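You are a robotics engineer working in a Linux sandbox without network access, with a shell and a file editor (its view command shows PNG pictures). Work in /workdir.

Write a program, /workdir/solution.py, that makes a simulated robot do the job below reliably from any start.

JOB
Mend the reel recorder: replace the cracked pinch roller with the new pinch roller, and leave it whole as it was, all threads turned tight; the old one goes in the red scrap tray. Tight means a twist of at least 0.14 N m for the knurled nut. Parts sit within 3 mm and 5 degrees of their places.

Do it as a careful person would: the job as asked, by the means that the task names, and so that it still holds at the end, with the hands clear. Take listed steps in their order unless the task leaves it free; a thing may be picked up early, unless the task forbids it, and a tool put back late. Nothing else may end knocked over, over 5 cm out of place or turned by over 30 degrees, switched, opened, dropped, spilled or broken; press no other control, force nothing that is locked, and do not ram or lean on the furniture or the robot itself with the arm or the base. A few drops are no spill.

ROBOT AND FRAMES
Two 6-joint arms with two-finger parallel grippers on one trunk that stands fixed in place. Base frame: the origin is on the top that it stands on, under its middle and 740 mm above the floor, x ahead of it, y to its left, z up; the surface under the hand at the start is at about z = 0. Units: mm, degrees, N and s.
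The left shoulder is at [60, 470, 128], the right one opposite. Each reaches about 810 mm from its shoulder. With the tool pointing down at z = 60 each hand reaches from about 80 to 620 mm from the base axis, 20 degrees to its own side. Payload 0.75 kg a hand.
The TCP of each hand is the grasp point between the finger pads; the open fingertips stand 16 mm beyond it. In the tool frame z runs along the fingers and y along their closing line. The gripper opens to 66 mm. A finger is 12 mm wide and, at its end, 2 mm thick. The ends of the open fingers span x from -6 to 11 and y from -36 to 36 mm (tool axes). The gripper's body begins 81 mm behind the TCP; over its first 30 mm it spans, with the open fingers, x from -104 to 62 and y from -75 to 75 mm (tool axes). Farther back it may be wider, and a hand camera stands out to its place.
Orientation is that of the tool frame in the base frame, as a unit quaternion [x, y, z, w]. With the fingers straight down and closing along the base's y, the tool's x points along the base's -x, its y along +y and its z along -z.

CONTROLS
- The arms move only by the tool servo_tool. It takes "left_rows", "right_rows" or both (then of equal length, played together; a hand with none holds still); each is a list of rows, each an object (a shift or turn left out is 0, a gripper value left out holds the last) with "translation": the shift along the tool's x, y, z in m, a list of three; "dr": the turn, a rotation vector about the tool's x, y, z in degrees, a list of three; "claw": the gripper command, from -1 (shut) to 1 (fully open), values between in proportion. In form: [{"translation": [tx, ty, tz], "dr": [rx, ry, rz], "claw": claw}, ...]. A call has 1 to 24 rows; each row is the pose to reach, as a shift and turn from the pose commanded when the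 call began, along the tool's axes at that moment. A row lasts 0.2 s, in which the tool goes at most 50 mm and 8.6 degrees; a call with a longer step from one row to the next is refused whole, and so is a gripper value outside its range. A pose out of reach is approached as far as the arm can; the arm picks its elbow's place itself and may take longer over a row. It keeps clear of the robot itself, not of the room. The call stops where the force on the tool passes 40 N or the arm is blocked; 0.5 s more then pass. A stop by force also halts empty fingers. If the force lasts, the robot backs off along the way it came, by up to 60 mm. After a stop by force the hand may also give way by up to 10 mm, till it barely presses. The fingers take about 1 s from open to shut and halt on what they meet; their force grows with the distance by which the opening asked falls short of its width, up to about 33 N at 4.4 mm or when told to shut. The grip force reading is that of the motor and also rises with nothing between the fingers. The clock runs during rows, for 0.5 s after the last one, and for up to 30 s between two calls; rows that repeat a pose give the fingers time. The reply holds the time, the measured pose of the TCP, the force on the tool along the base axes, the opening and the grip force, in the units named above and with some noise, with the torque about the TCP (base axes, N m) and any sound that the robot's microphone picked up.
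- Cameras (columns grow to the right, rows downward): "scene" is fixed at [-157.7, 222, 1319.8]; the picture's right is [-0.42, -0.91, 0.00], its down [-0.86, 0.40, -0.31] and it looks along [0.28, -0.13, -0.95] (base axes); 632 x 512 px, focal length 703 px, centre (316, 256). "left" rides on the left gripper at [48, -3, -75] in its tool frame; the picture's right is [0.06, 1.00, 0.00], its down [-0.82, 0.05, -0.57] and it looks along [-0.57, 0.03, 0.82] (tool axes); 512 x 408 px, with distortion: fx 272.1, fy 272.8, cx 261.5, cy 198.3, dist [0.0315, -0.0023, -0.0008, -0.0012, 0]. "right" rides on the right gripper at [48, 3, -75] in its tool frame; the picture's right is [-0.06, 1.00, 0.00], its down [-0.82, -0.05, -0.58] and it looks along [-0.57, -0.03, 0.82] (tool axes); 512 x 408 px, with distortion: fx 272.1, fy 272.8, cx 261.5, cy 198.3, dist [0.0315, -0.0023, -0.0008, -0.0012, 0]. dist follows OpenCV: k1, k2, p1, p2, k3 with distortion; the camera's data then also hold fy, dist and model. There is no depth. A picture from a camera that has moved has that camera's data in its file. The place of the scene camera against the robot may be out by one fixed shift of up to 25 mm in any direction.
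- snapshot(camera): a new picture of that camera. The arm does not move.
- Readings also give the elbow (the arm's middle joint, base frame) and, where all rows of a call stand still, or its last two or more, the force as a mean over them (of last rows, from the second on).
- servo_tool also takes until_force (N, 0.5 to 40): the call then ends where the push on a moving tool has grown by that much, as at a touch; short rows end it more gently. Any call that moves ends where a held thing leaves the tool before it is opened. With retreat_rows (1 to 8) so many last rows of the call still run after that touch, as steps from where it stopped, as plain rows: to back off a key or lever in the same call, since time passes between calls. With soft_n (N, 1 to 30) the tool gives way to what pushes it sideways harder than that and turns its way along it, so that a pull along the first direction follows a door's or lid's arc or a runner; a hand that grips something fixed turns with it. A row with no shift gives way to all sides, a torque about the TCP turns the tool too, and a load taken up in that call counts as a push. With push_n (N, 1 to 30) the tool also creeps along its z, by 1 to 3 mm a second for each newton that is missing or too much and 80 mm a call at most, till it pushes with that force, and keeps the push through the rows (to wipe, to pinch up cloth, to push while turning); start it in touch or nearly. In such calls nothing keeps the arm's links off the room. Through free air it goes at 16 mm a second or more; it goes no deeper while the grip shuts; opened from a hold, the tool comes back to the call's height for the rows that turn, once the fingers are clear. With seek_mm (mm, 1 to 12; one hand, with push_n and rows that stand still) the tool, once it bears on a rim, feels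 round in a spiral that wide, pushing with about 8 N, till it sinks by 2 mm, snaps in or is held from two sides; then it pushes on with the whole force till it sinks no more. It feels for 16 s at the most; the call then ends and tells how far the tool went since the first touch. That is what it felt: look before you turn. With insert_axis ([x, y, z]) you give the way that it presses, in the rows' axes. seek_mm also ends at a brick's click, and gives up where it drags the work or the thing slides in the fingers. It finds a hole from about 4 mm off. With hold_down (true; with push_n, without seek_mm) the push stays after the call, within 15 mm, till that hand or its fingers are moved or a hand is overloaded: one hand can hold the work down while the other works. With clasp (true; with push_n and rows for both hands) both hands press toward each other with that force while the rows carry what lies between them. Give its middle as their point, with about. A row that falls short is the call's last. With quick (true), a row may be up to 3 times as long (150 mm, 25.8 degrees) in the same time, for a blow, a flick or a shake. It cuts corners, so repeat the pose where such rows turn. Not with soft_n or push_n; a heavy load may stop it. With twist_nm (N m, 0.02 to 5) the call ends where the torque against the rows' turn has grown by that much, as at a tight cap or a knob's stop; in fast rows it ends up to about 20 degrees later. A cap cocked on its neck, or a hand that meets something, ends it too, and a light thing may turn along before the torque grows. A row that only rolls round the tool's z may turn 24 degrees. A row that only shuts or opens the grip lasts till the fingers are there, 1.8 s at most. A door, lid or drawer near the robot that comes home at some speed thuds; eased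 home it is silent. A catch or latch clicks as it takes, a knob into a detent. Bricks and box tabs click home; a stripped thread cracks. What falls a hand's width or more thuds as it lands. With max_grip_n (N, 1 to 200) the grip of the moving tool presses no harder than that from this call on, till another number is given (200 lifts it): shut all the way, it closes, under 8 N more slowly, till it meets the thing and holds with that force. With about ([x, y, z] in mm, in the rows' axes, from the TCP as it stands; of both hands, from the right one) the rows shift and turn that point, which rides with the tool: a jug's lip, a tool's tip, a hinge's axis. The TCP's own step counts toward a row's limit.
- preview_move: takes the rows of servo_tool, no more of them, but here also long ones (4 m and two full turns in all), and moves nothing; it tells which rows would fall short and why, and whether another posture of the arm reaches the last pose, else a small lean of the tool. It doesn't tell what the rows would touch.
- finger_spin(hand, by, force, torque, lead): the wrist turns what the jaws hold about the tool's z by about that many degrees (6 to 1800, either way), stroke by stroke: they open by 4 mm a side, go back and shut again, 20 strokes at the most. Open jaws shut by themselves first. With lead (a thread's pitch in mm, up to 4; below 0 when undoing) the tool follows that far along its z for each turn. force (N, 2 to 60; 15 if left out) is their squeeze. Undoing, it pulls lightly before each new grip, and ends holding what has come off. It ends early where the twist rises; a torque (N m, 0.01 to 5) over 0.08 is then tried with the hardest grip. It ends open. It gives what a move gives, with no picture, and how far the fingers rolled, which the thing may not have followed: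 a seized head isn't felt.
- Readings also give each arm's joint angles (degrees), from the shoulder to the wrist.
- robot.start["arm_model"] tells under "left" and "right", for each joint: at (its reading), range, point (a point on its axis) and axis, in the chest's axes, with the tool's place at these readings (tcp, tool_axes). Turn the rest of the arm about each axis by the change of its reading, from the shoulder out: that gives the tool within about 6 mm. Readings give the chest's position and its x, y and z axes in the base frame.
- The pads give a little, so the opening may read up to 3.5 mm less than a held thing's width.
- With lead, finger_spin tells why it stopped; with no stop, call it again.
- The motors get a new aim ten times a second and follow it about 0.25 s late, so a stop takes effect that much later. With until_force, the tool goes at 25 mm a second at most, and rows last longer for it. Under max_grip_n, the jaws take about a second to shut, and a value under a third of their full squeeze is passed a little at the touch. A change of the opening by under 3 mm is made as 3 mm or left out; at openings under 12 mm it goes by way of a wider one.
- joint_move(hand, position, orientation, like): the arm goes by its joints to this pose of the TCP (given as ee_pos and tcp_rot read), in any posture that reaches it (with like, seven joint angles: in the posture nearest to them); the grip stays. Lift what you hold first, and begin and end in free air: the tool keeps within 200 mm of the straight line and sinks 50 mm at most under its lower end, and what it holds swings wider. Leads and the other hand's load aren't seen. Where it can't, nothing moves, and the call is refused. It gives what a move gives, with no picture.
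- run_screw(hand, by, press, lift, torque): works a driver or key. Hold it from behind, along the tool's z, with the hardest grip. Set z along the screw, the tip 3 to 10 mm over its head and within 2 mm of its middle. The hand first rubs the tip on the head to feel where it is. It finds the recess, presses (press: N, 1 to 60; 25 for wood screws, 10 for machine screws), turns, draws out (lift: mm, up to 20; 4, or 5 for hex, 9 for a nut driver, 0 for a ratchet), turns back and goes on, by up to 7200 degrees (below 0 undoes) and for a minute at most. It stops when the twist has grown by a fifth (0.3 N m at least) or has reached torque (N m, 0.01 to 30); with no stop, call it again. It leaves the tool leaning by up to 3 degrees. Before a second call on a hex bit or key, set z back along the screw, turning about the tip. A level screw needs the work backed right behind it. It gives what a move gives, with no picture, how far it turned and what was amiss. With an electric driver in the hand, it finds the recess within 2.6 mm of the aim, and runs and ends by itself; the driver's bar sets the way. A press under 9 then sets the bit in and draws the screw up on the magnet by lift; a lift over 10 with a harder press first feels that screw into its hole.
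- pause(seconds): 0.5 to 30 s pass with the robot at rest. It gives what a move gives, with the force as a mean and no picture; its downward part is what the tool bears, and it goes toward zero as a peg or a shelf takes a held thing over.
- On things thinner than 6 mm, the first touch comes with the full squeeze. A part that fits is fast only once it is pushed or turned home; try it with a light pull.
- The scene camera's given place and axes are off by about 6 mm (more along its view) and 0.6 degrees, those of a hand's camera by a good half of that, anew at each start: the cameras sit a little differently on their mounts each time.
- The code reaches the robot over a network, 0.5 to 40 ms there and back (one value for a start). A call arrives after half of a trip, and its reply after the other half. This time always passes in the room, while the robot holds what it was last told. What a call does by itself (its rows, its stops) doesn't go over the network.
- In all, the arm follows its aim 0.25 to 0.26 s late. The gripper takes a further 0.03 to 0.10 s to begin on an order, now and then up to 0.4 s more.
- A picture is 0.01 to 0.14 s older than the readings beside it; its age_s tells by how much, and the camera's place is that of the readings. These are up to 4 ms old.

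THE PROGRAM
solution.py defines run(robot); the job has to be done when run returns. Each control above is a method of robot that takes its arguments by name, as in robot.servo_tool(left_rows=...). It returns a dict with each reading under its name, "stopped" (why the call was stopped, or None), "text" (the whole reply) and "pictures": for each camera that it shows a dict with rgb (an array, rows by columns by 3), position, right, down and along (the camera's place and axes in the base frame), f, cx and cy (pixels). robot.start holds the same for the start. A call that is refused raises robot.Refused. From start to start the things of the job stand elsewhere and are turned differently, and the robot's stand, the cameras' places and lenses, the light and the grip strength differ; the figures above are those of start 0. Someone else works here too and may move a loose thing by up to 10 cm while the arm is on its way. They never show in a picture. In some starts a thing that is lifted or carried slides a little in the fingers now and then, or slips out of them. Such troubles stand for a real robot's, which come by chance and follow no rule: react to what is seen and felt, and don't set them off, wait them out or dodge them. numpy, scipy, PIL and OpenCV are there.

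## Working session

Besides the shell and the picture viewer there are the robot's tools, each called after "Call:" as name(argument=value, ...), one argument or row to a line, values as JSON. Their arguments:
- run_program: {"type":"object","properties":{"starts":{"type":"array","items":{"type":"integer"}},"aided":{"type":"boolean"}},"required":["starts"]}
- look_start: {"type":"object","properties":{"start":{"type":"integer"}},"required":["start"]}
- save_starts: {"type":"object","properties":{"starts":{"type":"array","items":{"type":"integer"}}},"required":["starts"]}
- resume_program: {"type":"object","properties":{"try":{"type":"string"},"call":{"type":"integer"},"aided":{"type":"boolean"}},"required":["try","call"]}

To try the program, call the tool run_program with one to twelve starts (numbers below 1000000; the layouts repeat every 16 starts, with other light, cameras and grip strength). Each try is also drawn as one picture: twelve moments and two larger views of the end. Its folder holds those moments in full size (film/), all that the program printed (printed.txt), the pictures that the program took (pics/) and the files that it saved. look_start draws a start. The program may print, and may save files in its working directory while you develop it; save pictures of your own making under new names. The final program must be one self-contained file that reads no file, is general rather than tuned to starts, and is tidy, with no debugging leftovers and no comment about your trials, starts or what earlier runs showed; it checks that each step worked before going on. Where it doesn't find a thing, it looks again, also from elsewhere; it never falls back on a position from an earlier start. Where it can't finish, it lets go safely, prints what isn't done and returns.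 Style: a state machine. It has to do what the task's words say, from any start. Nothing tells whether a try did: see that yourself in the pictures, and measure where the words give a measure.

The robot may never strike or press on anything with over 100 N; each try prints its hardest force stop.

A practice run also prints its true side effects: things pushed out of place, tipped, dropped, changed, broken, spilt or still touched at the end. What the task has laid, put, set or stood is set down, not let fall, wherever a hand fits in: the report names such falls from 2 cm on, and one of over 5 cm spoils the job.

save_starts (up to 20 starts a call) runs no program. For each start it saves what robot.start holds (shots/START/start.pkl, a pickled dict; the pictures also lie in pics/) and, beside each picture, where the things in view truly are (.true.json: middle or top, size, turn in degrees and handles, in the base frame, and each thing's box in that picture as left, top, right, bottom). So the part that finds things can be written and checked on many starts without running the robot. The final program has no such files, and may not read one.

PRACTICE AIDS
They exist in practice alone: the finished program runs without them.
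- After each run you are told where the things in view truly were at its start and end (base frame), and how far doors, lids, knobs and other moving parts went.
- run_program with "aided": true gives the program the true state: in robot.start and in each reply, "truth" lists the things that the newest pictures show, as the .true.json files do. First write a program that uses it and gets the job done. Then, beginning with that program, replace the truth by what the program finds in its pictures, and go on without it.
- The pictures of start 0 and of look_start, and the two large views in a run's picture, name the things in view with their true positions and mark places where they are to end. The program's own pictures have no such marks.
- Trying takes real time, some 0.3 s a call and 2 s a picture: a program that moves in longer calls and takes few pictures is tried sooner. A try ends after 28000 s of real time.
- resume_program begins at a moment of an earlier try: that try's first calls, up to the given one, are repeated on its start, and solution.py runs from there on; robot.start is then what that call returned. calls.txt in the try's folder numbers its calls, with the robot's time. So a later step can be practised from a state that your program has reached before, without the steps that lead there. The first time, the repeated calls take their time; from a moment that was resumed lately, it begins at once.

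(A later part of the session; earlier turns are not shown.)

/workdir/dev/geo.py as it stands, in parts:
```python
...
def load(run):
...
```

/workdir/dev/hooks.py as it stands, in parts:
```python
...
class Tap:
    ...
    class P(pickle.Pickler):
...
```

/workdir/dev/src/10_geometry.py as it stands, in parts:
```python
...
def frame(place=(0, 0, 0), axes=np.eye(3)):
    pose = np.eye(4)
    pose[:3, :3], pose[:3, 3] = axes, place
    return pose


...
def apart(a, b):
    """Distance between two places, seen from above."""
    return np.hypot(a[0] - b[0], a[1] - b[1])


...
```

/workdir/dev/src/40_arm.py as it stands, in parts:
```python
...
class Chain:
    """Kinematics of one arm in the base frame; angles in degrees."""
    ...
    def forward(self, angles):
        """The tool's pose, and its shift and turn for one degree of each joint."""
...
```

```bash
cd /workdir/dev; cat src/40_arm.py
```

```text
# ---------------------------------------------------------------- the arms

JOINTS = [0, 1, 3, 4, 5, 6]


class Chain:
    """Kinematics of one arm in the base frame; angles in degrees."""

    def __init__(self, model, chest):
        self.at = np.array(model["at"])[JOINTS]
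        self.axes = unit(np.array(model["axis"])[JOINTS] @ chest[:3, :3].T)
        self.points = carry(chest, np.array(model["point"])[JOINTS])
        self.tool = chest @ frame(model["tcp"], Rotation.from_matrix(np.array(model["tool_axes"]).T).as_matrix())

    def forward(self, angles):
        """The tool's pose, and its shift and turn for one degree of each joint."""
        pose, axes, points = np.eye(4), [], []
        for axis, point, angle in zip(self.axes, self.points, angles - self.at):
            axes.append(pose[:3, :3] @ axis)
            points.append(carry(pose, point))
            swing = turn(axis * angle)
            pose = pose @ frame(point - swing @ point, swing)
        pose = pose @ self.tool
        return pose, np.vstack([np.radians(np.cross(axes, pose[:3, 3] - points)).T, np.transpose(axes)])

    def solve(self, pose, angles):
        for _ in range(40):
            here, slopes = self.forward(angles)
            step = np.linalg.lstsq(slopes, step_between(here, pose), rcond=None)[0]
            size = np.abs(step).max()
            angles = angles + step * min(1, 15 / max(size, 1e-9))
            if size < 1e-3:
                return angles
        raise Trouble("a pose is out of reach")


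class Friction:
    """Each joint rests off its command by its sag and by a dead band; both are refined as the arm moves."""

    def __init__(self):
        self.state = np.zeros((6, 2))
        self.spread = np.array([np.diag([doubt, doubt]) ** 2 for doubt in (0.04, 0.15, 0.1, 0.06, 0.06, 0.05)])

    def lead(self, lever, directions):
        """Degrees by which commands must lead the joints, with the hand `lever` mm out from the shoulder."""
        sag = np.array([0, 0.35 - 0.0036 * lever, -0.5, 0.05, 0.06, 0]) + self.state[:, 0]
        band = np.array([0.17, 0.3 + 0.0019 * lever, 0.48, 0.2, 0.21, 0.19]) + self.state[:, 1]
        return sag + directions * band

    def learn(self, directions, misses):
        for j in np.flatnonzero(directions):
            row = np.array([1.0, directions[j]])
            self.spread[j] += np.diag([0.02, 0.01]) ** 2
            gain = self.spread[j] @ row / (row @ self.spread[j] @ row + 0.25 ** 2)
            self.state[j] += gain * np.clip(misses[j], -0.6, 0.6)
            self.spread[j] -= np.outer(gain, row @ self.spread[j])


class Arm:
    """One arm. Its camera keeps a Kalman filter of how its readings map to the recorder's frame."""

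    OFFSETS, MOUNT, STAND, LOCAL = slice(0, 6), slice(6, 12), slice(12, 16), slice(16, 22)
    STAND_SPREAD = np.array([20.0, 20.0, 3.0, 2.0])
    LOCAL_SPREAD = np.array([0.5, 0.5, 0.5, 0.12, 0.12, 0.12])
    HAND_LENGTH, FULL_STRETCH = 199.7, 596.0

    def __init__(self, robot, side, recorder):
        self.robot, self.side, self.recorder = robot, side, recorder
        self.sign = 1 if side == "right" else -1
        self.easy_heading = 90 + 90 * self.sign
        self.headings = 90 + 30 * self.sign + np.arange(-90, 91, 15)
        self.heard = ""
        start = robot.start
        self.chain = Chain(start["arm_model"][side], frame(start["chest position"], np.array(start["chest axes"]).T))
        self.friction = Friction()
        self.read(start)
        self.command = self.reading
        self.mount = inverse(self.reading) @ View(start["pictures"][side]).reported
        self.errors = np.zeros(22)
        self.doubt = np.diag(np.r_[1.2, 0.6, 0.6, 2.5, 2.5, 2.5, [4.0] * 3, [0.3] * 3,
                                   self.STAND_SPREAD, self.LOCAL_SPREAD] ** 2)
        self.stand = np.eye(4)
        self.last_look = self.reading
        self.knows_fingers = self.knows_recorder = self.parked = False
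        self.part = None

    # --- readings

    def read(self, reply):
        side = self.side
        self.reading = frame(reply[side + "_ee_pos"], Rotation.from_quat(reply[side + "_tcp_rot"]).as_matrix())
        self.angles = self.chain.solve(self.reading, np.array(reply[side + "_joint angles"])[JOINTS])
        self.opening = reply[side + "_opening"]
        self.twist = -self.reading[:3, 2] @ reply[side + "_wrist_torque"]
        self.heard += " ".join(line for line in reply["text"].splitlines() if line.startswith("heard"))
        self.reply = reply

    def recorder_pose(self, errors=None):
        x, y, z, yaw = (self.errors if errors is None else errors)[self.STAND]
        return nudged(self.stand, np.array([x, y, z, 0, 0, yaw]))

    def tool(self, errors=None):
        """The tool's true pose in the recorder's frame."""
        errors = self.errors if errors is None else errors
        in_base = self.chain.forward(self.angles + errors[self.OFFSETS])[0]
        return nudged(inverse(self.recorder_pose(errors)) @ in_base, errors[self.LOCAL])

    def camera(self, errors=None):
        errors = self.errors if errors is None else errors
        return self.tool(errors) @ nudged(self.mount, errors[self.MOUNT])

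    def angles_for(self, pose, near):
        offsets = self.errors[self.OFFSETS]
        return self.chain.solve(self.recorder_pose() @ nudged(pose, -self.errors[self.LOCAL]), near + offsets) - offsets

    def from_shoulder(self, pose):
        """The way from the shoulder to the wrist for a tool pose."""
        shoulder = carry(inverse(self.recorder_pose()), self.chain.points[1])
        return pose[:3, 3] - self.HAND_LENGTH * pose[:3, 2] - shoulder

    def stretch(self, pose):
        """The share of its reach that the arm needs for a pose."""
        return np.linalg.norm(self.from_shoulder(pose)) / self.FULL_STRETCH

    def within_reach(self, pose):
        """The pose, drawn level toward the shoulder as far as is needed."""
        way = self.from_shoulder(pose)
        excess = np.hypot(*way[:2]) - np.sqrt(self.FULL_STRETCH ** 2 - way[2] ** 2)
        return nudged(pose, np.r_[-max(excess, 0) * unit(way[:2]), 0, 0, 0, 0])

    def underside(self, opening=None):
        """Points, in tool axes, under the hand and what it holds."""
        points = hand_points(self.opening if opening is None else opening)
        return np.vstack([points, carry(self.part.held, self.part.foot)]) if self.part else points

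    # --- seeing

    def expect_recorder(self, stand):
        """Starts afresh from a rough pose of the recorder in the base frame."""
        self.stand, self.errors[self.STAND] = stand, 0
        self.doubt[self.STAND, :], self.doubt[:, self.STAND] = 0, 0
        self.doubt[self.STAND, self.STAND] = np.diag(self.STAND_SPREAD ** 2)

    def allow_for_sliding(self, distance):
        """The recorder stands loose on its board, so any touch may have shifted it."""
        self.doubt[self.STAND, self.STAND] += np.diag([distance, distance, 0, 0.4 * distance]) ** 2

    def absorb(self, slopes, fit, step):
        """Kalman update from a fit whose prior was the filter's own prediction."""
        prior = slopes @ self.doubt @ slopes.T
        gain = self.doubt @ slopes.T @ np.linalg.inv(prior)
        self.errors = self.errors + gain @ step
        self.doubt = self.doubt - gain @ (prior - fit.covariance) @ gain.T

    def find_fingers(self, view):
        """Fixes the camera's mount against the open fingers, which it sees as dark shapes."""
        edges = finger_edges(FULL_OPENING)
        level = np.log(view.grey + 10)

        def trace(x):
            return view.trace(edges, nudged(self.mount, x))

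        def contrast(x):
            pixels, normals = trace(x)
            outside, inside = (map_coordinates(level, (pixels + k * normals).T[::-1], order=1) for k in (4, -4))
            return np.mean(np.minimum(outside - inside, 1.0) - 0.5 * inside)

        shifts = np.arange(-12, 12.1, 1.5)
        start = max((np.array([x, y, z, 0, 0, 0]) for x in shifts for y in shifts for z in shifts[::2]), key=contrast)
        prior = self.errors[self.MOUNT]
        fit = Fit(view, trace, lambda x, pixels: view.shows(pixels), prior, self.doubt[self.MOUNT, self.MOUNT],
                  (6, 4, 3, 2), start=start)
        if fit.share > 0.6:
            self.absorb(np.eye(22)[self.MOUNT], fit, fit.x - prior)
            self.knows_fingers = True

    def look(self):
        """A picture from this hand, posed in the recorder's frame; view.located tells whether that was seen."""
        view = View(self.robot.snapshot(camera=self.side)["pictures"][self.side])
        if not self.knows_fingers and self.opening > FULL_OPENING - 1:
            self.find_fingers(view)
        mount = nudged(self.mount, self.errors[self.MOUNT])
        view.fingers = view.blind = view.shadow(finger_bodies(self.opening), 3, mount)
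        if self.part:
            view.blind = view.fingers | view.shadow([carry(self.part.held, self.part.body)], 5, mount)

        moved = step_between(self.last_look, self.reading)
        kept = 0.97 * np.exp(-np.linalg.norm(moved[:3]) / 120 - np.linalg.norm(moved[3:]) / 60)
        self.last_look = self.reading
        self.errors[self.LOCAL] *= kept
        self.doubt[self.LOCAL, :] *= kept
        self.doubt[:, self.LOCAL] *= kept
        self.doubt[self.LOCAL, self.LOCAL] += (1 - kept ** 2) * np.diag(self.LOCAL_SPREAD ** 2)

        view.pose = self.camera()
        slopes = jacobian(lambda errors: step_between(view.pose, self.camera(errors)), self.errors)
        spread = slopes @ self.doubt @ slopes.T
        if np.sqrt(spread[0, 0] + spread[1, 1]) > 6:
            places = self.recorder.search(view, (0, 0), (70, 70), range(-12, 13, 2))
            fits = [self.recorder.fit_camera(view, spread, (12, 9, 6, 4, 3, 2, 2),
                                             step_between(view.pose, inverse(place) @ view.pose)) for place in places]
        else:
            fits = [self.recorder.fit_camera(view, spread, (4, 3, 2))]
            if fits[0].share < 0.6:
                fits.append(self.recorder.fit_camera(view, spread, (14, 10, 7, 4, 3, 2)))
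        view.fit = fit = max(fits, key=lambda fit: fit.count)
        view.located = fit.count >= 30 and fit.share >= 0.5
        if view.located:
            self.absorb(slopes, fit, fit.x)
            view.pose = nudged(view.pose, fit.x)
            self.errors[self.LOCAL] += step_between(self.tool(), view.pose @ inverse(self.camera()) @ self.tool())
        view.tool = self.tool()
        return view

    # --- moving

    def aim(self, angles, directions=0):
        """The pose to command, as the readings count it, for the joints to stop at these angles."""
        pose = self.chain.forward(angles)[0]
        lever = apart(pose[:3, 3], self.chain.points[1])
        return self.chain.forward(angles + self.friction.lead(lever, directions))[0]

    def resume_command(self):
        """Sets the command outright to one that holds the arm where it is, as is needed after any stop."""
        pose = self.aim(self.angles)
        try:
            self.read(self.robot.joint_move(hand=self.side, position=pose[:3, 3].tolist(),
                                            orientation=Rotation.from_matrix(pose[:3, :3]).as_quat().tolist(),
                                            like=list(self.reply[self.side + "_joint angles"])))
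            self.command = pose
        except self.robot.Refused:
            self.command = self.reading

    def send(self, poses, opening=None, may_stop=False, **options):
        """Plays commanded poses; tells whether they ran to their end."""
        steps, last = [], self.command
        for pose in poses:
            step = step_between(last, pose)
            parts = int(max(np.linalg.norm(step[:3]) / 48, np.hypot(*step[3:5]) / 5, abs(step[5]) / 6.5)) + 1
            steps += [pose] if options.get("rolling") else [nudged(last, step * (k + 1) / parts) for k in range(parts)]
            last = pose
        options.pop("rolling", None)
        for first in range(0, len(steps), 24):
            chunk = steps[first:first + 24]
            rows = [{"translation": (step[:3, 3] / 1000).tolist(), "dr": turn_of(step[:3, :3]).tolist()}
                    for step in inverse(self.command) @ np.array(chunk)]
            if opening is not None:
                rows[0]["claw"] = float(np.clip(2 * opening / FULL_OPENING - 1, -1, 1))
            self.read(self.robot.servo_tool(**{self.side + "_rows": rows}, **options))
            self.command, reason = chunk[-1], self.reply["stopped"]
            if reason:
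                self.resume_command()
                if not may_stop:
                    raise Trouble(f"the {self.side} arm was stopped ({reason})")
                return False
        return True

    def follow(self, path, free=True):
        """Runs through joint angles, each command leading its joint by the dead band."""
        turned_at = previous = self.angles
        directions, poses = np.zeros(6), []
        for angles in path:
            moving = np.abs(angles - previous) > 0.02
            turning = moving & (np.sign(angles - previous) != directions)
            turned_at = np.where(turning, previous, turned_at)
            directions = np.where(moving, np.sign(angles - previous), directions)
            previous = np.where(moving, angles, previous)
            poses.append(self.aim(angles, directions))
        self.send(poses + poses[-1:])
        if free:
            self.friction.learn(directions * (np.abs(path[-1] - turned_at) > 0.8), path[-1] - self.angles)

    def run_through(self, poses, free=True):
        """Passes poses of the recorder's frame, five a second; free=False where the hand may touch something."""
        path = [self.angles]
        for pose in poses:
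            path.append(self.angles_for(self.within_reach(pose), path[-1]))
        self.follow(path[1:], free)

    def move(self, goal, speed=120.0, free=True):
        """A straight, eased move; speed in mm/s."""
        start = self.tool()
        step = step_between(start, goal)
        count = int(max(np.linalg.norm(step[:3]) / (0.2 * speed), np.linalg.norm(step[3:]) / 4.4)) + 1
        shares = np.linspace(0, 1, count + 1)[1:]
        self.run_through([nudged(start, step * (share + 0.15 * np.sin(np.pi * share))) for share in shares], free)

    def settle(self, goal, across=0.5, along=1.0, lean=0.7, tries=12):
        """Works the fingertips to within `across` and `along` (mm) and `lean` (degrees) of a pose."""
        tip = frame((0, 0, FINGERTIP))
        for attempt in range(tries + 1):
            tolerance = np.array([across, across, along, lean, lean, 1.5 * lean]) * (1 + 0.06 * attempt)
            miss = step_between(self.tool() @ tip, goal @ tip) / tolerance
            if max(np.hypot(*miss[:2]), abs(miss[2]), np.hypot(*miss[3:5]), abs(miss[5])) < 1:
                return True
            if attempt == tries:
                return False
            pose, slopes = self.chain.forward(self.angles + self.errors[self.OFFSETS])
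            slopes[:3] += np.cross(np.radians(slopes[3:].T), pose[:3, 2] * FINGERTIP).T
            slopes = np.kron(np.eye(2), self.recorder_pose()[:3, :3].T) @ slopes / tolerance[:, None]
            for joints in ([0], [3], [4], [5], [3, 4], [0, 4], [0, 2, 4], [0, 1, 4], [0, 3, 4, 5], [0, 2, 3, 4, 5], range(6)):
                step = np.zeros(6)
                step[joints] = np.linalg.lstsq(slopes[:, joints], miss, rcond=None)[0]
                left = miss - slopes @ step
                if max(2 * np.hypot(*left[:2]), *np.abs(left[2:])) < 0.7:
                    break
            self.follow([self.angles + step * share for share in (0.6, 1.0)], free=False)

    def relax(self):
        """Takes away any push that the arm still exerts."""
        self.send([self.aim(self.angles)])

    def push(self, depth, hold=2, may_stop=False):
        """Carries the command on along the fingers; the soft arm turns that into about a newton a millimetre."""
        goal = self.command @ frame((0, 0, depth))
        return self.send([self.command @ frame((0, 0, depth / 2))] + [goal] * hold, may_stop=may_stop)

    def roll(self, degrees, depth=0.0, hold=1, **options):
        """Rolls the wrist alone, clockwise from above, while the command goes `depth` further down."""
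        count = int(abs(degrees) / 18.1) + 1
        shares = np.r_[np.linspace(0, 1, count + 1)[1:], np.ones(hold)]
        poses = [self.command @ frame((0, 0, depth * share), turn([0, 0, degrees * share])) for share in shares]
        return self.send(poses, rolling=True, **options)

    def set_opening(self, opening, force=200):
        self.send([self.command], opening=opening, max_grip_n=force)
```

```bash
cd /workdir/dev; cat src/50_bench.py; echo ------; cat hooks.py; echo ------; cat common.py; echo -----; cat build.sh lk.py crop.py
```

```text
# ---------------------------------------------------------------- the bench

class Bench:
    """Everything on the table, as a map of heights."""

    def __init__(self):
        self.recorder = Recorder()
        self.cover = Cover()
        self.nut = Disc("knurled nut", 12.2, 3.2, 11.0, 2.0, 200, NUT_SEAT)
        self.washer = Disc("dust washer", 10.5, 3.2, 8.0, 1.8, 20, WASHER_SEAT)
        self.cracked = CrackedRoller("cracked pinch roller", 12.0, 6.0, 13.0, 2.5, 22, ROLLER_SEAT)
        self.new = NewRoller("new pinch roller", 12.0, 6.0, 13.0, 2.5, 22, ROLLER_SEAT)
        self.parts = [self.cover, self.nut, self.washer, self.cracked, self.new]
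        # The search for these two begins in the middle of the board's free ends.
        self.new.pose, self.new.mounted, self.new.known = frame((-215, 0, BOARD_TOP)), False, False
        self.tray = Tray((215, 0, 0))

    def update_recorder(self):
        self.recorder.covered = self.cover.mounted
        tops = [part.pose[2, 3] + part.height for part in self.parts[1:] if part.mounted]
        self.recorder.stack_top = max(tops, default=ROLLER_SEAT)

    def blocks(self, without=None):
        blocks = [(np.eye(4), block) for block in [BOARD_BLOCK] + RECORDER_BLOCKS]
        blocks += [(self.tray.pose, block) for block in TRAY_BLOCKS if self.tray.known]
        return blocks + [(part.pose, part.block) for part in self.parts
                         if part is not without and not part.holder and (part.known or part.mounted)]

    def heights(self, points, margin=0.0, without=None):
        """The top of what stands at, or within `margin` of, each point."""
        points, tops = np.asarray(points, float)[..., :2], 0.0
        for pose, (x, y, half_x, half_y, rounding, top) in self.blocks(without):
            local = (points - pose[:2, 3]) @ pose[:2, :2] - (x, y)
            outside = np.linalg.norm(np.maximum(np.abs(local) - (half_x, half_y), 0), axis=-1)
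            tops = np.maximum(tops, (outside <= rounding + margin) * (pose[2, 3] + top))
        return tops

    def surface(self, place, part):
        return float(self.heights(place, 0, part))

    def levels(self, part):
        """The heights on which a part may lie."""
        return [BOARD_TOP, 0.0, DECK_TOP, TRAY_FLOOR, PLATE_TOP, REEL_TOP]

    def taken(self, place, part):
        """Whether another part is known to be at this very place."""
        return any(other is not part and other.known and not other.holder and apart(place, other.place) < 8
                   and abs(place[2] - other.place[2]) < 5 and isinstance(other, Disc) == isinstance(part, Disc)
                   for other in self.parts)

    def gap(self, pose, underside, margin, without=None):
        """The least height of a hand's underside over what is beneath it."""
        points = carry(pose, underside)
        return np.min(points[:, 2] - self.heights(points, margin, without))

    def way_in(self, arm, part):
        """Heading and opening with which the fingers best get round a loose part."""
        if part is self.cover:
            return arm.easy_heading + yaw_of(part.pose), FULL_OPENING
        if part.mounted:
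            return 90, part.width + 16
        pole = inverse(arm.recorder_pose())[:2, 3]
        ways = []
        for opening, price in ((part.width + 16, 0), (part.width + 7, 3)):
            underside = hand_points(opening)
            for heading in arm.headings:
                pose = part.grasp(heading)
                room = max([margin for margin in (0, 2, 4, 7, 10) if self.gap(pose, underside, margin, part) > 0], default=-9)
                if np.linalg.norm(carry(pose, underside)[:, :2] - pole, axis=1).min() > 35:
                    ways.append((room - price - abs(heading - arm.easy_heading) / 200, heading, opening))
        if not ways or max(ways)[0] < -5:
            raise Trouble(f"the fingers cannot get at the {part.name}")
        return max(ways)[1:]

    def free_spot(self, part, arms, wish):
        """The nearest place to `wish` where a part can lie flat, with room for the first arm's open fingers."""
        heading = arms[0].easy_heading
        footprint = part.foot[:, :2]
        underside = hand_points(min(part.width + 21, FULL_OPENING))
        spots = [(x, y) for x in range(-280, 281, 10) for y in range(-80, 121, 10)]
        for margin in (12, 6, 3):
            for spot in sorted(spots, key=lambda spot: apart(spot, wish)):
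                level = self.surface(spot, part)
                pose = tips_at((*spot, level + part.grip_level), heading)
                if (level in (BOARD_TOP, DECK_TOP) and apart(spot, wish) < 160
                        and all(arm.stretch(raised(pose, 50)) < 1 for arm in arms)
                        and np.all(self.heights(footprint * 1.15 + spot, 0, part) == level)
                        and np.all(self.heights(footprint + spot, margin, part) == level)
                        and self.gap(pose, underside, margin, part) > 0):
                    return np.array([*spot, level])
        raise Trouble(f"there is no free place for the {part.name}")

------

# ================= dev hooks
import pickle, time
np.set_printoptions(suppress=True, linewidth=200, precision=2)
LOG = []
SAVE = True
def fmt(pose):
    e = Rotation.from_matrix(pose[:3, :3] @ np.diag([-1., 1., -1.])).as_euler('ZYX', degrees=True)
    return '%s ypr %s' % (pose[:3, 3].round(1), e.round(1))
def say(arm, tag=''):
    r = arm.reply
    print(f"[{r['time_s']}] {tag} {arm.side[0]} tip", fmt(arm.tool() @ frame((0, 0, 16))), 'open', arm.opening, r[arm.side + '_grip_force'], 'F', r[arm.side + '_wrist_force'], r['stopped'] or '')
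def extra(arm):
    keys = ('stops so far', 'time_s', 'left_', 'right_', 'chest', 'left joints', 'right joints')
    t = [l for l in arm.reply['text'].split('\n') if not l.startswith(keys)]
    if t: print('   TEXT', t)
class Tap:
    def __init__(s, robot): s.r = robot; s.start = robot.start; s.Refused = robot.Refused; s.n = 0; s.last = None; s.truth = robot.start.get('truth')
    def __getattr__(s, name):
        def call(**kw):
            r = getattr(s.r, name)(**kw); s.n += 1
            if name == 'snapshot': s.last = r
            s.truth = r.get('truth', s.truth)
            return r
        return call
_look = Arm.look
def look(self, *a, **k):
    t0 = time.process_time(); before = self.tool()
    v = _look(self, *a, **k)
    v.n = self.robot.n
    if VERBOSE or not v.located: print(f'   look#{self.robot.n} {self.side[0]} n={v.fit.count} share={v.fit.share:.2f} ok={v.located} d={step_between(before, self.tool())} cpu={time.process_time()-t0:.1f}')
    if SAVE: LOG.append(dict(n=self.robot.n, side=self.side, pic=self.robot.last['pictures'][self.side], pose=v.pose, tool=v.tool, opening=self.opening, blind=np.packbits(v.blind), located=v.located,
        covered=self.recorder.covered, stack_top=self.recorder.stack_top, truth=self.robot.last.get('truth'), stand=self.recorder_pose(), tag=TAG[0]))
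    return v
Arm.look = look
VERBOSE = True
TAG = ['']
def dump(): pickle.dump(LOG, open('looks.pkl', 'wb'))
def true_of(robot, name):
    """true place in the recorder frame"""
    T = {t['name']: t for t in robot.truth if 'centre' in t}
    if 'reel recorder' in T: true_of.rec = T['reel recorder']
    rec = true_of.rec
    if name not in T: return None
    return carry(inverse(frame((*rec['centre'][:2], 0), turn([0, 0, rec['yaw']]))), T[name]['centre']).round(1), T[name].get('tilt'), T[name].get('yaw')
MOVES = []
_follow = Arm.follow
def follow(self, path, free=True, **k):
    before = self.angles
    ok = _follow(self, path, free, **k)
    MOVES.append(dict(n=self.robot.n, side=self.side, before=before, path=np.array(path), after=self.angles, cmd=self.chain.solve(self.command, self.angles), free=free, ok=ok, opening=self.opening,
                      F=self.reply[self.side + '_wrist_force'], T=self.reply[self.side + '_wrist_torque'], pose=self.reading))
    return ok
Arm.follow = follow
CK = {}
def plain(o):
    if isinstance(o, (Arm, Recorder, Chain, Friction)) or type(o).__name__ in ('Job', 'Part', 'Cover', 'Disc'): return True
def ckpt(robot, objs):
    import io
    class P(pickle.Pickler):
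        def persistent_id(s, o):
            if o is robot: return 'robot'
            if isinstance(o, type) and globals().get(o.__name__) is o and o.__module__ == Arm.__module__: return o.__name__
    f = io.BytesIO(); P(f).dump(objs); CK[robot.n] = f.getvalue()
def restore(robot, run, n):
    import io
    class U(pickle.Unpickler):
        def persistent_load(s, k): return robot if k == 'robot' else globals()[k]
    robot.n = n
    return U(io.BytesIO(pickle.load(open('/workdir/runs/%s/ckpt.pkl' % run, 'rb'))[n])).load()
def dump():
    pickle.dump(LOG, open('looks.pkl', 'wb')); pickle.dump(MOVES, open('moves.pkl', 'wb')); pickle.dump(CK, open('ckpt.pkl', 'wb'))
------
def setup(robot):
    rec = Recorder()
    L, R = Arm(robot, 'left', rec), Arm(robot, 'right', rec)
    stand = rec.find_from_afar(View(robot.start['pictures']['scene']))
    for a in (L, R): a.expect_recorder(stand)
    return rec, L, R
def park(a):
    s = 1 if a.side == 'left' else -1
    a.move(inverse(a.recorder_pose()) @ hand_down((270, s * 370, 270), -s * 30))
def tip_at(x, y, z, h): return hand_down((x, y, z + 16), h)
def lag(A): return A.chain.solve(A.command, A.angles) - A.angles
def roll(A, deg, per=20, rise=0.0, **kw):
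    n = int(abs(deg) / per) + 1
    return A.send([A.command @ frame((0, 0, -rise * min(k, n) / n), turn([0, 0, deg * min(k, n) / n])) for k in range(1, n + 2)], **kw)
def uncover(robot):
    rec, L, R = setup(robot)
    park(L); A = R
    for (x, y, z, h) in [(60, -10, 250, 180), (50, -50, 210, 135), (20, -60, 190, 90), (40, -43, 180, 180)]:
        A.move(hand_down((x, y, z), h)); A.look()
    g = tip_at(0, -43, 130, 180); A.move(g); A.look()
    g = tip_at(0, -43, 90, 180); A.move(g, 50); A.settle(g, .6, 2, 1)
    A.set_opening(0)
    A.load = [carry(inverse(A.tool()), COVER_BODY + COVER_SEAT)]
    A.move(tip_at(0, -43, 110, 180), 30); A.move(tip_at(0, -43, 170, 180), 60); rec.covered = False
    A.move(tip_at(215, 110, 170, 180))
    A.move(tip_at(215, 110, 45, 180)); A.move(tip_at(215, 110, 30, 180), 20); say(A)
    A.set_opening(66); A.load = []; A.move(tip_at(215, 110, 100, 180))
    A.move(tip_at(150, 50, 170, 150))
    for (x, y, z, h) in [(50, -46, 150, 180), (24, -60, 150, 90), (24, -46, 120, 90)]:
        A.move(tip_at(x, y, z, h)); A.look()
    return rec, L, R
def go(A, x, y, z, h, speed=130, settle=None, **k):
    g = tip_at(x, y, z, h); A.move(g, speed, **k)
    if settle: A.settle(g, *settle)
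def report(robot, A, tag, name):
    TAG[0] = tag; A.look(); t = A.tool() @ frame((0, 0, 16))
    print(robot.n, tag, 'tz %.2f' % A.reply[A.side + '_wrist_torque'][2], 'Fz', A.reply[A.side + '_wrist_force'][2], 'tip', t[:3, 3].round(1), 'open', A.opening, true_of(robot, name), A.reply['stopped'] or ''); extra(A)
-----
#!/bin/sh
# build.sh [extra files]  -> solution.py
cd /workdir/dev; cat src/*.py "$@" > ../solution.py
"""lk.py RUN COLS SCALE n1 n2 ... : montage of logged looks"""
import sys, pickle, cv2, numpy as np
from mont import mont
log = {l['n']: l for l in pickle.load(open('/workdir/runs/%s/looks.pkl' % sys.argv[1], 'rb'))}
ims = []
for n in sys.argv[4:]:
    l = log[int(n)]; im = np.ascontiguousarray(l['pic']['rgb'][..., ::-1])
    cv2.putText(im, '%s %s' % (n, l['tag']), (4, 14), 0, .5, (0, 255, 255), 1); ims.append(im)
mont(ims, '/workdir/v/a.png', int(sys.argv[2]), float(sys.argv[3]))
"""crop.py RUN COLS SCALE x0 y0 w h n1 n2 ..."""
import sys, pickle, cv2, numpy as np
from mont import mont
log = {l['n']: l for l in pickle.load(open('/workdir/runs/%s/looks.pkl' % sys.argv[1], 'rb'))}
x0, y0, w, h = map(int, sys.argv[4:8]); s = float(sys.argv[3])
ims = []
for n in sys.argv[8:]:
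    l = log[int(n)]; im = cv2.resize(np.ascontiguousarray(l['pic']['rgb'][y0:y0 + h, x0:x0 + w, ::-1]), None, fx=s, fy=s, interpolation=cv2.INTER_CUBIC)
    cv2.putText(im, '%s %s' % (n, l['tag']), (4, 14), 0, .5, (0, 255, 255), 1); ims.append(im)
mont(ims, '/workdir/v/a.png', int(sys.argv[2]), 1)
```

```bash
cd /workdir/dev; for f in e11.py e12.py e13.py e14.py; do echo "#### $f"; cat $f; done | cut -c1-220 | head -220
```

```text
#### e11.py
def run(robot):
    global VERBOSE; VERBOSE = False
    robot = Tap(robot)
    try:
        rec, L, R = uncover(robot); A = R
        rep = lambda tag, name, A=R: report(robot, A, tag, name)
        A.set_opening(40)
        go(A, *POST, 112, 60, 40); go(A, *POST, 97, 60, 30, (.5, 1, .7))
        for k in range(20):
            A.set_opening(0); roll(A, -180, rise=0.5)
            if k >= 11:
                c = A.command; z = A.tool()[2, 3]
                A.send([c @ frame((0, 0, -12))] * 2); rep('pull%d' % k, 'knurled nut')
                if A.tool()[2, 3] - z > 2.5: break
                A.send([c] * 2)
            A.set_opening(36); roll(A, 180); A.settle(tip_at(*POST, 97.3 + k / 2, 60), 1, 1, 1)
        go(A, *POST, 125, 240, 30); rec.stack_top = 96; rep('nut up', 'knurled nut')
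        go(A, *POST, 135, 150); go(A, 185, 45, 135, 180); go(A, 185, 45, 22, 180, 100, (1, 1, 1)); go(A, 185, 45, 14, 180, 20); rep('nut down', 'knurled nut')
        A.set_opening(45); go(A, 185, 45, 135, 180)
        go(A, *POST, 135, 90); rep('washer', 'dust washer'); go(A, *POST, 105, 90, 60); go(A, *POST, 88.5, 90, 30, (.5, .7, .7))
        A.set_opening(0, 15); go(A, *POST, 125, 90, 30)
        go(A, 250, 45, 135, 180); go(A, 250, 45, 22, 180, 100, (1, 1, 1)); go(A, 250, 45, 13.5, 180, 20); rep('washer down', 'dust washer')
        A.set_opening(45); go(A, 250, 45, 135, 180)
        name = 'cracked pinch roller'
        go(A, *POST, 135, 90); rep('old', name); go(A, *POST, 105, 90, 60); go(A, *POST, 76, 90, 30, (.5, .7, .7))
        A.set_opening(0, 20); go(A, *POST, 125, 90, 30)
        go(A, 220, -42, 135, 90); go(A, 220, -42, 28, 90, 100, (1, 1, 1)); go(A, 220, -42, 18, 90, 20); rep('old down', name)
        A.set_opening(40); go(A, 220, -42, 135, 90); rep('old lies', name)
        park(A); A = L; name = 'new pinch roller'
        for (x, y, z, h) in [(-60, -10, 250, 0), (-50, -50, 210, 45), (0, -60, 190, 90), (-20, -43, 180, 0)]:
            A.move(hand_down((x, y, z), h)); A.look()
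        go(A, -190, -57, 135, 0); rep('new', name, A); go(A, -190, -57, 50, 0); A.set_opening(45); go(A, -190, -57, 14, 0, 40, (.5, .7, .7))
        A.set_opening(0, 20)
        go(A, -190, -57, 135, 0); go(A, *POST, 135, 90); A.look(); go(A, *POST, 112, 90, 40, (.4, 1, .7)); rep('new over', name, A)
        go(A, *POST, 75, 90, 20, free=False); rep('new in', name, A)
        A.set_opening(40); go(A, *POST, 135, 90, 40); rep('new on', name, A); park(A); A = R
        name = 'dust washer'
        go(A, 250, 45, 135, 180); go(A, 250, 45, 45, 180); rep('washer', name); p = true_of(robot, name)[0]
        go(A, p[0], p[1], 13.5, 180, 30, (.5, .7, .7)); A.set_opening(0, 20); go(A, p[0], p[1], 135, 180); go(A, *POST, 135, 90); A.look(); go(A, *POST, 112, 90, 40, (.4, 1, .7)); rep('washer over', name)
        go(A, *POST, 88, 90, 20, free=False); rep('washer in', name)
        A.set_opening(45); go(A, *POST, 135, 90, 40); rep('washer on', name)
        name = 'knurled nut'
        go(A, 185, 45, 135, 180); go(A, 185, 45, 45, 180); rep('nut', name); p = true_of(robot, name)[0]
        go(A, p[0], p[1], 13.5, 180, 30, (.5, .7, .7)); A.set_opening(0); go(A, p[0], p[1], 135, 180); go(A, *POST, 135, 240); A.look(); go(A, *POST, 112, 240, 40, (.4, 1, .7)); rep('nut over', name)
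        ckpt(robot, (rec, L, R)); print('ckpt', robot.n)
        go(A, *POST, 101, 240, 20, free=False); rep('nut in', name)
        for k in range(16):
            roll(A, 180, rise=-0.5, twist_nm=0.2); rep('turn%d' % k, name)
            if A.reply['stopped']: break
            A.set_opening(36); roll(A, -180); rep('back', name); A.set_opening(0)
    finally: dump()
#### e12.py
def run(robot):
    global VERBOSE; VERBOSE = False
    robot = Tap(robot)
    try:
        rec, L, R = restore(robot, '014_start0', 248); A = R; name = 'knurled nut'
        rep = lambda tag, A=R: report(robot, A, tag, name)
        def trim(goal):
            miss = step_between(A.tool(), goal)[:3]
            return nudged(A.command, np.r_[A.recorder_pose()[:3, :3] @ miss, 0, 0, 0])
        go(A, *POST, 102.5, 240, 20, free=False); rep('nut in')
        for k in range(16):
            roll(A, 180, rise=-0.5, twist_nm=0.12); rep('turn%d' % k)
            if A.reply['stopped']: break
            A.set_opening(36); roll(A, -180)
            for i in range(3):
                g = tip_at(*POST, 102.5 - k / 2, 240)
                if np.abs(step_between(A.tool(), g)[:3]).max() < .8: break
                A.send([trim(g)] * 2)
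            A.set_opening(0)
        A.lose_command()
        A.command = A.reading
        ckpt(robot, (rec, L, R)); print('ckpt', robot.n)
        for k in range(30):
            roll(A, 3); A.look(); print(k, 'j6 %.1f lag %.2f tz %.2f' % (A.angles[5], lag(A)[5], A.reply['right_wrist_torque'][2]), A.opening, true_of(robot, name)); extra(A)
    finally: dump()
#### e13.py
def run(robot):
    global VERBOSE; VERBOSE = False
    robot = Tap(robot)
    try:
        rec, L, R = setup(robot)
        park(L); A = R
        rep = lambda tag: report(robot, A, tag, 'head cover')
        for (x, y, z, h) in [(60, -10, 250, 180), (50, -50, 210, 135), (20, -60, 190, 90), (40, -43, 180, 180)]:
            A.move(hand_down((x, y, z), h)); A.look()
        go(A, 0, -43, 130, 180); A.look(); go(A, 0, -43, 95, 180, 50, (.4, 1, .6)); A.set_opening(0); rep('grip')
        held = inverse(A.tool()) @ frame(COVER_SEAT); A.load = [carry(held, COVER_BODY)]
        rec.covered = False
        for dx, dy, yaw in [(0, 0, 0), (1, 0, 0), (2, 0, 0), (3, 0, 0), (0, 1, 0), (0, 2, 0), (0, -2, 0), (0, -3, 0), (0, 0, 2), (0, 0, 0)]:
            g = lambda z: frame(COVER_SEAT + [dx, dy, z], turn([0, 0, yaw])) @ inverse(held)
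            A.move(g(14), 30); A.look(); A.move(g(9), 30); A.settle(g(9), .4, 1, .5); A.move(g(-1), 20, free=False); rep(str((dx, dy, yaw))); print('     cover', fmt(A.tool() @ held @ np.diag([-1., 1, -1, 1])))
        A.set_opening(66); A.load = []; rec.covered = True; go(A, 0, -43, 140, 180); rep('end')
    finally: dump()
#### e14.py
def run(robot):
    global VERBOSE; VERBOSE = False
    robot = Tap(robot)
    try:
        rec, L, R = setup(robot)
        park(L); A = R
        rep = lambda tag: report(robot, A, tag, 'head cover')
        for (x, y, z, h) in [(60, -10, 250, 180), (50, -50, 210, 135), (20, -60, 190, 90), (40, -43, 180, 180)]:
            A.move(hand_down((x, y, z), h)); A.look()
        go(A, 0, -43, 130, 180); A.look(); go(A, 0, -43, 95, 180, 50, (.4, 1, .6)); A.set_opening(0); rep('grip')
        held = inverse(A.tool()) @ frame(COVER_SEAT); A.load = [carry(held, COVER_BODY)]
        rec.covered = False
        g = lambda z: frame(COVER_SEAT + [0, 0, z]) @ inverse(held)
        for k in range(12):
            A.send([A.command @ frame((0, 0, -3))] * 3); rep('pull %d' % k)
            if A.tool()[2, 3] > 120: break
        A.move(g(9), 30); A.settle(g(9), .4, 1, .5); A.move(g(-1), 20, free=False); rep('down')
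        for k in range(10):
            A.send([A.command @ frame((0, 0, 4))] * 3); rep('push %d' % k)
            if A.reply['stopped']: break
        A.move(g(0), 20, free=False)
        A.set_opening(66); A.load = []; rec.covered = True; go(A, 0, -43, 140, 180); rep('end')
    finally: dump()
```

View /workdir/start0/pics/000_scene.png

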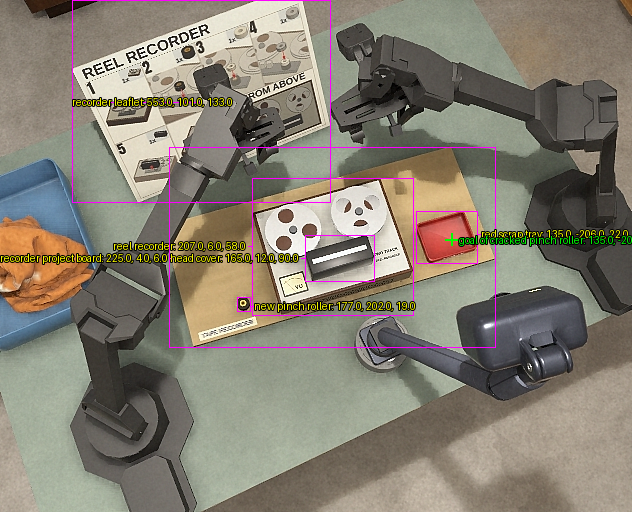

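```bash
cd /workdir/dev; cat src/*.py > /tmp/core.py; cat > t_stiff.py <<'E'
import sys, pickle, glob; sys.path.insert(0,'/tmp')
from core import *
np.set_printoptions(suppress=True, linewidth=200, precision=3)
for run,s in [('019_start0',0),('019_start3',3),('019_start12',12)]:
    st=pickle.load(open(f'/workdir/shots/{s}/start.pkl','rb'))
    M=pickle.load(open(f'/workdir/runs/{run}/moves.pkl','rb'))
    for side in ('right','left'):
        ch=Chain(st['arm_model'][side], frame(st['chest position'], np.array(st['chest axes']).T))
        X=[];Y=[];Lv=[]
        for m in M:
            if m['side']!=side: continue
            pose,J=ch.forward(m['after'])
            Jr=np.vstack([np.degrees(J[:3])/1000,J[3:]])
            X.append(m['cmd']-m['after']); Y.append(Jr.T@np.r_[m['F'],m['T']]); Lv.append(apart(pose[:3,3],ch.points[1]))
        if len(X)<8: continue
        X=np.array(X);Y=np.array(Y);Lv=np.array(Lv)
        out=[]
        for j in range(6):
            A=np.c_[X[:,j],np.ones(len(X)),Lv-450]; c=np.linalg.lstsq(A,Y[:,j],rcond=None)[0]; out.append((c[0],c[1],np.std(A@c-Y[:,j]),np.std(Y[:,j])))
        print(run,side,len(X)); print(np.array(out).T)
E
python3 t_stiff.py
```

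```text
019_start0 right 58
[[-0.778  0.022 -6.54  -0.08   3.761 -0.085]
 [-0.033  0.731 -2.839 -0.018  0.361  0.006]
 [ 0.233  1.01   1.745  0.169  1.708  0.029]
 [ 0.287  1.031  3.558  0.172  2.202  0.039]]
019_start0 left 58
[[-1.004  0.336 -6.45  -0.36   1.663 -0.08 ]
 [-0.06   0.956 -3.433 -0.042  0.332 -0.005]
 [ 0.252  0.885  1.831  0.191  2.084  0.032]
 [ 0.316  0.95   3.659  0.195  2.201  0.038]]
019_start3 right 58
[[-0.955  0.328 -5.071 -0.174  2.988 -0.059]
 [-0.102  0.974 -2.814 -0.03  -0.61   0.003]
 [ 0.269  1.127  2.045  0.184  2.067  0.026]
 [ 0.347  1.195  3.695  0.188  2.329  0.029]]
019_start3 left 58
[[-0.674  0.363 -5.531  0.095  2.982 -0.044]
 [-0.074  1.028 -2.898 -0.019  0.06   0.007]
 [ 0.259  0.992  2.023  0.156  2.286  0.026]
 [ 0.295  1.081  3.87   0.157  2.482  0.029]]
019_start12 right 54
[[-1.07   0.338 -3.938 -0.479  2.696 -0.076]
 [-0.041  0.949 -1.606  0.028 -0.306  0.004]
 [ 0.22   1.248  2.874  0.158  2.484  0.024]
 [ 0.316  1.339  3.94   0.175  2.803  0.029]]
019_start12 left 58
[[-1.018  0.242 -6.62   0.084  0.959 -0.064]
 [ 0.083  1.163 -1.358 -0.014  1.92  -0.001]
 [ 0.192  0.582  1.132  0.208  1.946  0.028]
 [ 0.303  0.664  3.591  0.208  2.112  0.033]]
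```

```bash
cd /workdir/dev; cat > t_stiff.py <<'E'
import sys, pickle, glob; sys.path.insert(0,'/tmp')
from core import *
np.set_printoptions(suppress=True, linewidth=200, precision=3)
for run,s in [('019_start0',0),('019_start3',3),('019_start12',12),('017_start0',0),('015_start0',0)]:
    st=pickle.load(open(f'/workdir/shots/{s}/start.pkl','rb'))
    M=pickle.load(open(f'/workdir/runs/{run}/moves.pkl','rb'))
    for side in ('right',):
        ch=Chain(st['arm_model'][side], frame(st['chest position'], np.array(st['chest axes']).T))
        for mode in ('v','v3','full'):
            A=[];Y=[]
            for m in M:
                if m['side']!=side: continue
                pose,J=ch.forward(m['after'])
                Jr=np.vstack([np.degrees(J[:3])/1000,J[3:]])
                if mode=='v': P=np.linalg.pinv(Jr[:3].T)
                elif mode=='v3': P=np.c_[np.linalg.inv(Jr[:3,:3].T),np.zeros((3,3))]
                else: P=np.linalg.inv(Jr.T)[:3]
                d=m['cmd']-m['after']; lv=apart(pose[:3,3],ch.points[1])-450
                A.append(np.c_[P*d,P,P[:,1:2]*lv/100]); Y.append(m['F'])
            if len(A)<8: continue
            A=np.vstack(A);Y=np.concatenate(Y); c=np.linalg.lstsq(A,Y,rcond=None)[0]
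            print(run,mode,len(Y)//3,'K',c[:6],'c',c[6:],'rms %.2f of %.2f'%(np.std(A@c-Y),np.std(Y)))
E
python3 t_stiff.py
```

```text
019_start0 v 58 K [ -1.371  -1.401 -10.836  -1.415  -2.668 603.22 ] c [  -0.132    1.1     -7.999    0.404    3.891 1347.841   -0.491] rms 3.51 of 7.35
019_start0 v3 58 K [-0.839 -0.705 -5.241  0.    -0.     0.   ] c [-0.02  -0.244 -2.371  0.     0.     0.     0.019] rms 3.97 of 7.35
019_start0 full 58 K [ -0.54   -1.718  -2.441 -51.931   0.012  -0.338] c [ 17.461 -34.505 -33.959  -8.085 -32.962 -17.511  -0.504] rms 3.07 of 7.35
019_start3 v 58 K [   -1.538    -1.44     -9.063    -1.544    -3.794 -7644.334] c [  -0.262   -4.122   -0.532    0.793   -4.464 3242.619    0.159] rms 3.88 of 7.67
019_start3 v3 58 K [-0.839 -0.839 -3.69  -0.    -0.     0.   ] c [-0.05  -0.635 -1.992  0.     0.     0.     0.12 ] rms 4.38 of 7.67
019_start3 full 58 K [-1.07  -1.724 -1.863  3.589  0.608  0.181] c [-47.638 -36.83  -36.064   0.783 -35.326  47.592  -0.346] rms 3.31 of 7.67
019_start12 v 54 K [   -2.097    -2.045   -11.801    -2.743    -7.215 -6730.078] c [ -0.85    3.598 -13.126   2.198  10.415 454.131   0.234] rms 5.04 of 9.09
019_start12 v3 54 K [-1.081 -2.218 -0.647  0.    -0.    -0.   ] c [-0.038 -2.58  -0.034  0.     0.     0.    -1.112] rms 7.00 of 9.09
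019_start12 full 54 K [-1.102 -2.543  0.08  25.512  0.297 -0.057] c [-29.5     0.603   3.52    2.689   3.352  29.453  -1.483] rms 4.79 of 9.09
017_start0 v 21 K [    -2.648     -1.919    -10.292      0.5       -6.412 -26505.757] c [-0.846  5.24  -9.043  2.054  9.268 47.968 -2.799] rms 3.22 of 6.40
017_start0 v3 21 K [-0.623 -1.115 -3.544 -0.     0.    -0.   ] c [-0.118  0.52  -0.56   0.     0.     0.    -2.581] rms 4.06 of 6.40
017_start0 full 21 K [-0.841 -1.214 -2.809 -3.783  2.645 -0.483] c [ 49.989  41.269  39.808 -31.272  41.179 -50.364  -3.585] rms 3.18 of 6.40
```

```bash
cd /workdir; cut -c1-170 runs/015_start0/printed.txt | tail -45; echo; cut -c1-200 runs/017_start0/printed.txt | tail -24; ls runs/017_start0
```

```text
252 turn0 tz 0.11 Fz 10.9 tip [ 23.8 -46.  103.9] open 22.0 (array([ 23.8, -46.4, 107. ]), 0, -105.0) 
259 turn1 tz 0.11 Fz 7.0 tip [ 24.  -45.3 102.9] open 22.0 (array([ 23.8, -46.4, 106. ]), 0, 75.0) 
267 turn2 tz 0.04 Fz 3.0 tip [ 23.6 -45.8  99.9] open 22.0 (array([ 23.8, -46.4, 106. ]), 0, -105.0) 
275 turn3 tz 0.06 Fz 0.1 tip [ 23.5 -46.2 103.8] open 22.0 (array([ 23.8, -46.4, 105. ]), 0, 75.0) 
283 turn4 tz 0.08 Fz 2.6 tip [ 23.1 -46.8  98. ] open 22.0 (array([ 23.8, -46.4, 105. ]), 0, -105.0) 
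291 turn5 tz 0.06 Fz -0.2 tip [ 23.7 -45.7 102.3] open 22.0 (array([ 23.8, -46.4, 104. ]), 0, 75.0) 
299 turn6 tz 0.07 Fz 1.6 tip [ 23.9 -45.5  98. ] open 22.0 (array([ 23.8, -46.4, 104. ]), 0, -105.0) 
307 turn7 tz 0.02 Fz -1.2 tip [ 22.8 -47.2  99.6] open 22.0 (array([ 23.8, -46.4, 103. ]), 0, 75.0) 
315 turn8 tz 0.08 Fz 3.9 tip [ 23.8 -45.4  99.4] open 22.0 (array([ 23.8, -46.4, 103. ]), 0, -105.0) 
321 turn9 tz 0.08 Fz 0.5 tip [ 23.9 -45.4  98. ] open 22.0 (array([ 23.8, -46.4, 102. ]), 0, 75.0) 
326 turn10 tz 0.06 Fz 4.0 tip [ 23.6 -45.8  97.4] open 22.0 (array([ 23.8, -46.4, 102. ]), 0, -105.0) 
331 turn11 tz -0.26 Fz 4.0 tip [ 23.6 -45.8  97.1] open 22.0 (array([ 23.8, -46.4, 101. ]), 0, 78.0) stopped in row 11 (right hand): the torque grew by the amount asked; 
   TEXT ['stopped in row 11 (right hand): the torque grew by the amount asked; the commanded pose is now the measured one']
ckpt 331
0 j6 114.6 lag 2.38 tz 0.29 22.0 (array([ 23.8, -46.4, 101. ]), 0, 77.0)
1 j6 117.6 lag 2.45 tz 0.28 22.0 (array([ 23.8, -46.4, 101. ]), 0, 75.0)
2 j6 120.2 lag 2.82 tz 0.42 22.2 (array([ 23.8, -46.4, 101. ]), 0, 73.0)
3 j6 122.7 lag 3.30 tz 0.46 22.2 (array([ 23.8, -46.4, 101. ]), 0, 73.0)
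4 j6 125.9 lag 3.06 tz 0.46 22.6 (array([ 23.8, -46.4, 101. ]), 0, 73.0)
5 j6 128.8 lag 3.22 tz 0.47 23.0 (array([ 23.8, -46.4, 101. ]), 0, 73.0)
6 j6 132.1 lag 2.89 tz 0.43 23.2 (array([ 23.8, -46.4, 101. ]), 0, 73.0)
7 j6 135.3 lag 2.72 tz 0.41 23.2 (array([ 23.8, -46.4, 101. ]), 0, 73.0)
8 j6 139.1 lag 1.92 tz 0.19 23.0 (array([ 23.8, -46.4, 101. ]), 0, 73.0)
9 j6 141.6 lag 2.42 tz 0.34 23.0 (array([ 23.8, -46.4, 101. ]), 0, 73.0)
10 j6 145.2 lag 1.83 tz 0.18 22.2 (array([ 22.8, -46.6, 101. ]), 0, 73.0)
11 j6 147.8 lag 2.19 tz 0.28 21.9 (array([ 22.8, -46.6, 101. ]), 0, 73.0)
12 j6 150.8 lag 2.24 tz 0.34 21.5 (array([ 23.8, -46.4, 101. ]), 0, 73.0)
13 j6 153.6 lag 2.45 tz 0.41 21.3 (array([ 23.8, -46.4, 101. ]), 0, 73.0)
14 j6 156.2 lag 2.78 tz 0.45 21.3 (array([ 23.8, -46.4, 101. ]), 0, 73.0)
15 j6 159.3 lag 2.73 tz 0.44 21.7 (array([ 23.8, -46.4, 101. ]), 0, 73.0)
16 j6 162.1 lag 2.91 tz 0.45 21.7 (array([ 23.8, -46.4, 101. ]), 0, 73.0)
17 j6 165.4 lag 2.64 tz 0.42 21.3 (array([ 23.7, -45.4, 101. ]), 0, 74.0)
18 j6 166.9 lag 4.15 tz 0.74 21.3 (array([ 23.7, -45.4, 101. ]), 0, 73.0)
19 j6 171.8 lag 2.22 tz 0.22 20.1 (array([ 23.8, -46.4, 101. ]), 0, 74.0)
20 j6 173.7 lag 3.28 tz 0.29 19.6 (array([ 24.8, -46.3, 101. ]), 0, 74.0)
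21 j6 174.0 lag 6.02 tz 0.23 19.6 (array([ 24.8, -46.3, 101. ]), 0, 74.0)
   TEXT ['right hand out of reach, approached as far as the arm can: row 1 (row 1: joint 6 at its end (1 is at the shoulder); short by 1.0 mm and 3.0 degrees)']
22 j6 174.2 lag 8.81 tz 0.16 19.4 (array([ 24.8, -46.3, 101. ]), 0, 74.0)
23 j6 174.3 lag 11.70 tz 0.18 19.2 (array([ 23.8, -46.4, 101. ]), 0, 74.0)
24 j6 174.6 lag 14.45 tz 0.17 19.0 (array([ 23.8, -46.4, 101. ]), 0, 74.0)
25 j6 174.5 lag 17.49 tz 0.17 18.8 (array([ 23.8, -46.4, 101. ]), 0, 74.0)
26 j6 174.7 lag 20.33 tz 0.22 18.8 (array([ 23.8, -46.4, 101. ]), 0, 74.0)
27 j6 174.5 lag 23.52 tz 0.18 18.6 (array([ 23.8, -46.4, 101. ]), 0, 74.0)
28 j6 174.7 lag 26.38 tz 0.18 18.6 (array([ 23.8, -46.4, 101. ]), 0, 74.0)
29 j6 174.7 lag 29.34 tz 0.19 18.6 (array([ 23.8, -46.4, 101. ]), 0, 74.0)

20 grip tz 0.01 Fz -1.6 tip [  0.  -42.9  95.3] open 44.1 (array([ -0.1, -42.4,  90. ]), 0, -98.0) 
22 pull 0 tz -0.03 Fz -9.7 tip [  0.1 -42.9  95.3] open 44.1 (array([ -0.1, -42.4,  90. ]), 0, -98.0) 
24 pull 1 tz 0.00 Fz -7.1 tip [  0.6 -43.   98.2] open 44.1 (array([ -0.1, -42.4,  93. ]), 0, -98.0) 
   TEXT ['heard: pop']
26 pull 2 tz -0.01 Fz -6.1 tip [  0.5 -43.1 101.2] open 44.1 (array([ -0.1, -42.4,  96. ]), 0, -98.0) 
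28 pull 3 tz 0.01 Fz -6.0 tip [  0.3 -43.1 103.7] open 44.1 (array([ -0.1, -42.4,  98. ]), 0, -98.0) 
30 pull 4 tz 0.04 Fz -5.9 tip [  0.1 -43.1 106.8] open 44.1 (array([ -0.1, -42.4, 101. ]), 0, -98.0) 
38 down tz 0.03 Fz 8.6 tip [ -0.3 -43.   96.3] open 44.1 (array([ -0.1, -42.4,  91. ]), 0, -98.0) 
40 push 0 tz 0.08 Fz 18.1 tip [ -0.4 -43.   96.2] open 44.1 (array([ -1.1, -42.6,  91. ]), 0, -98.0) 
42 push 1 tz -0.03 Fz 12.8 tip [ -0.4 -42.9  96.2] open 44.1 (array([ -1.1, -42.6,  91. ]), 0, -98.0) 
44 push 2 tz 0.07 Fz 22.5 tip [ -0.5 -43.   96.1] open 44.1 (array([ -1.1, -42.6,  91. ]), 0, -98.0) 
46 push 3 tz 0.05 Fz 25.7 tip [ -0.1 -43.   95.1] open 44.1 (array([ -0.1, -42.4,  90. ]), 0, -98.0) 
   TEXT ['heard: snap']
48 push 4 tz 0.07 Fz 31.1 tip [ -0.2 -43.   95.1] open 44.1 (array([ -0.1, -42.4,  90. ]), 0, -98.0) 
50 push 5 tz 0.04 Fz 35.0 tip [ -0.3 -43.   95. ] open 44.1 (array([ -0.1, -42.4,  90. ]), 0, -98.0) 
52 push 6 tz 0.04 Fz 37.2 tip [ -0.3 -43.   95. ] open 44.1 (array([  0. , -43.4,  90. ]), 0, -98.0) 
54 push 7 tz 0.01 Fz 2.0 tip [ -0.7 -42.8  94.9] open 44.1 (array([  0. , -43.4,  90. ]), 0, -98.0) stopped in row 3 (right hand): the force on the tool passed its limit at 42 N (the readings are from
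   TEXT ['stopped in row 3 (right hand): the force on the tool passed its limit at 42 N (the readings are from after the stop); the commanded pose is now the measured one']
58 end tz -0.02 Fz -4.6 tip [ -1.5 -44.5 134.6] open 65.9 (array([ -0.9, -43.6,  90. ]), 0, -98.0) 
calls.txt
ckpt.pkl
film
film.png
looks.pkl
moves.pkl
pics
printed.txt
solution.py
```

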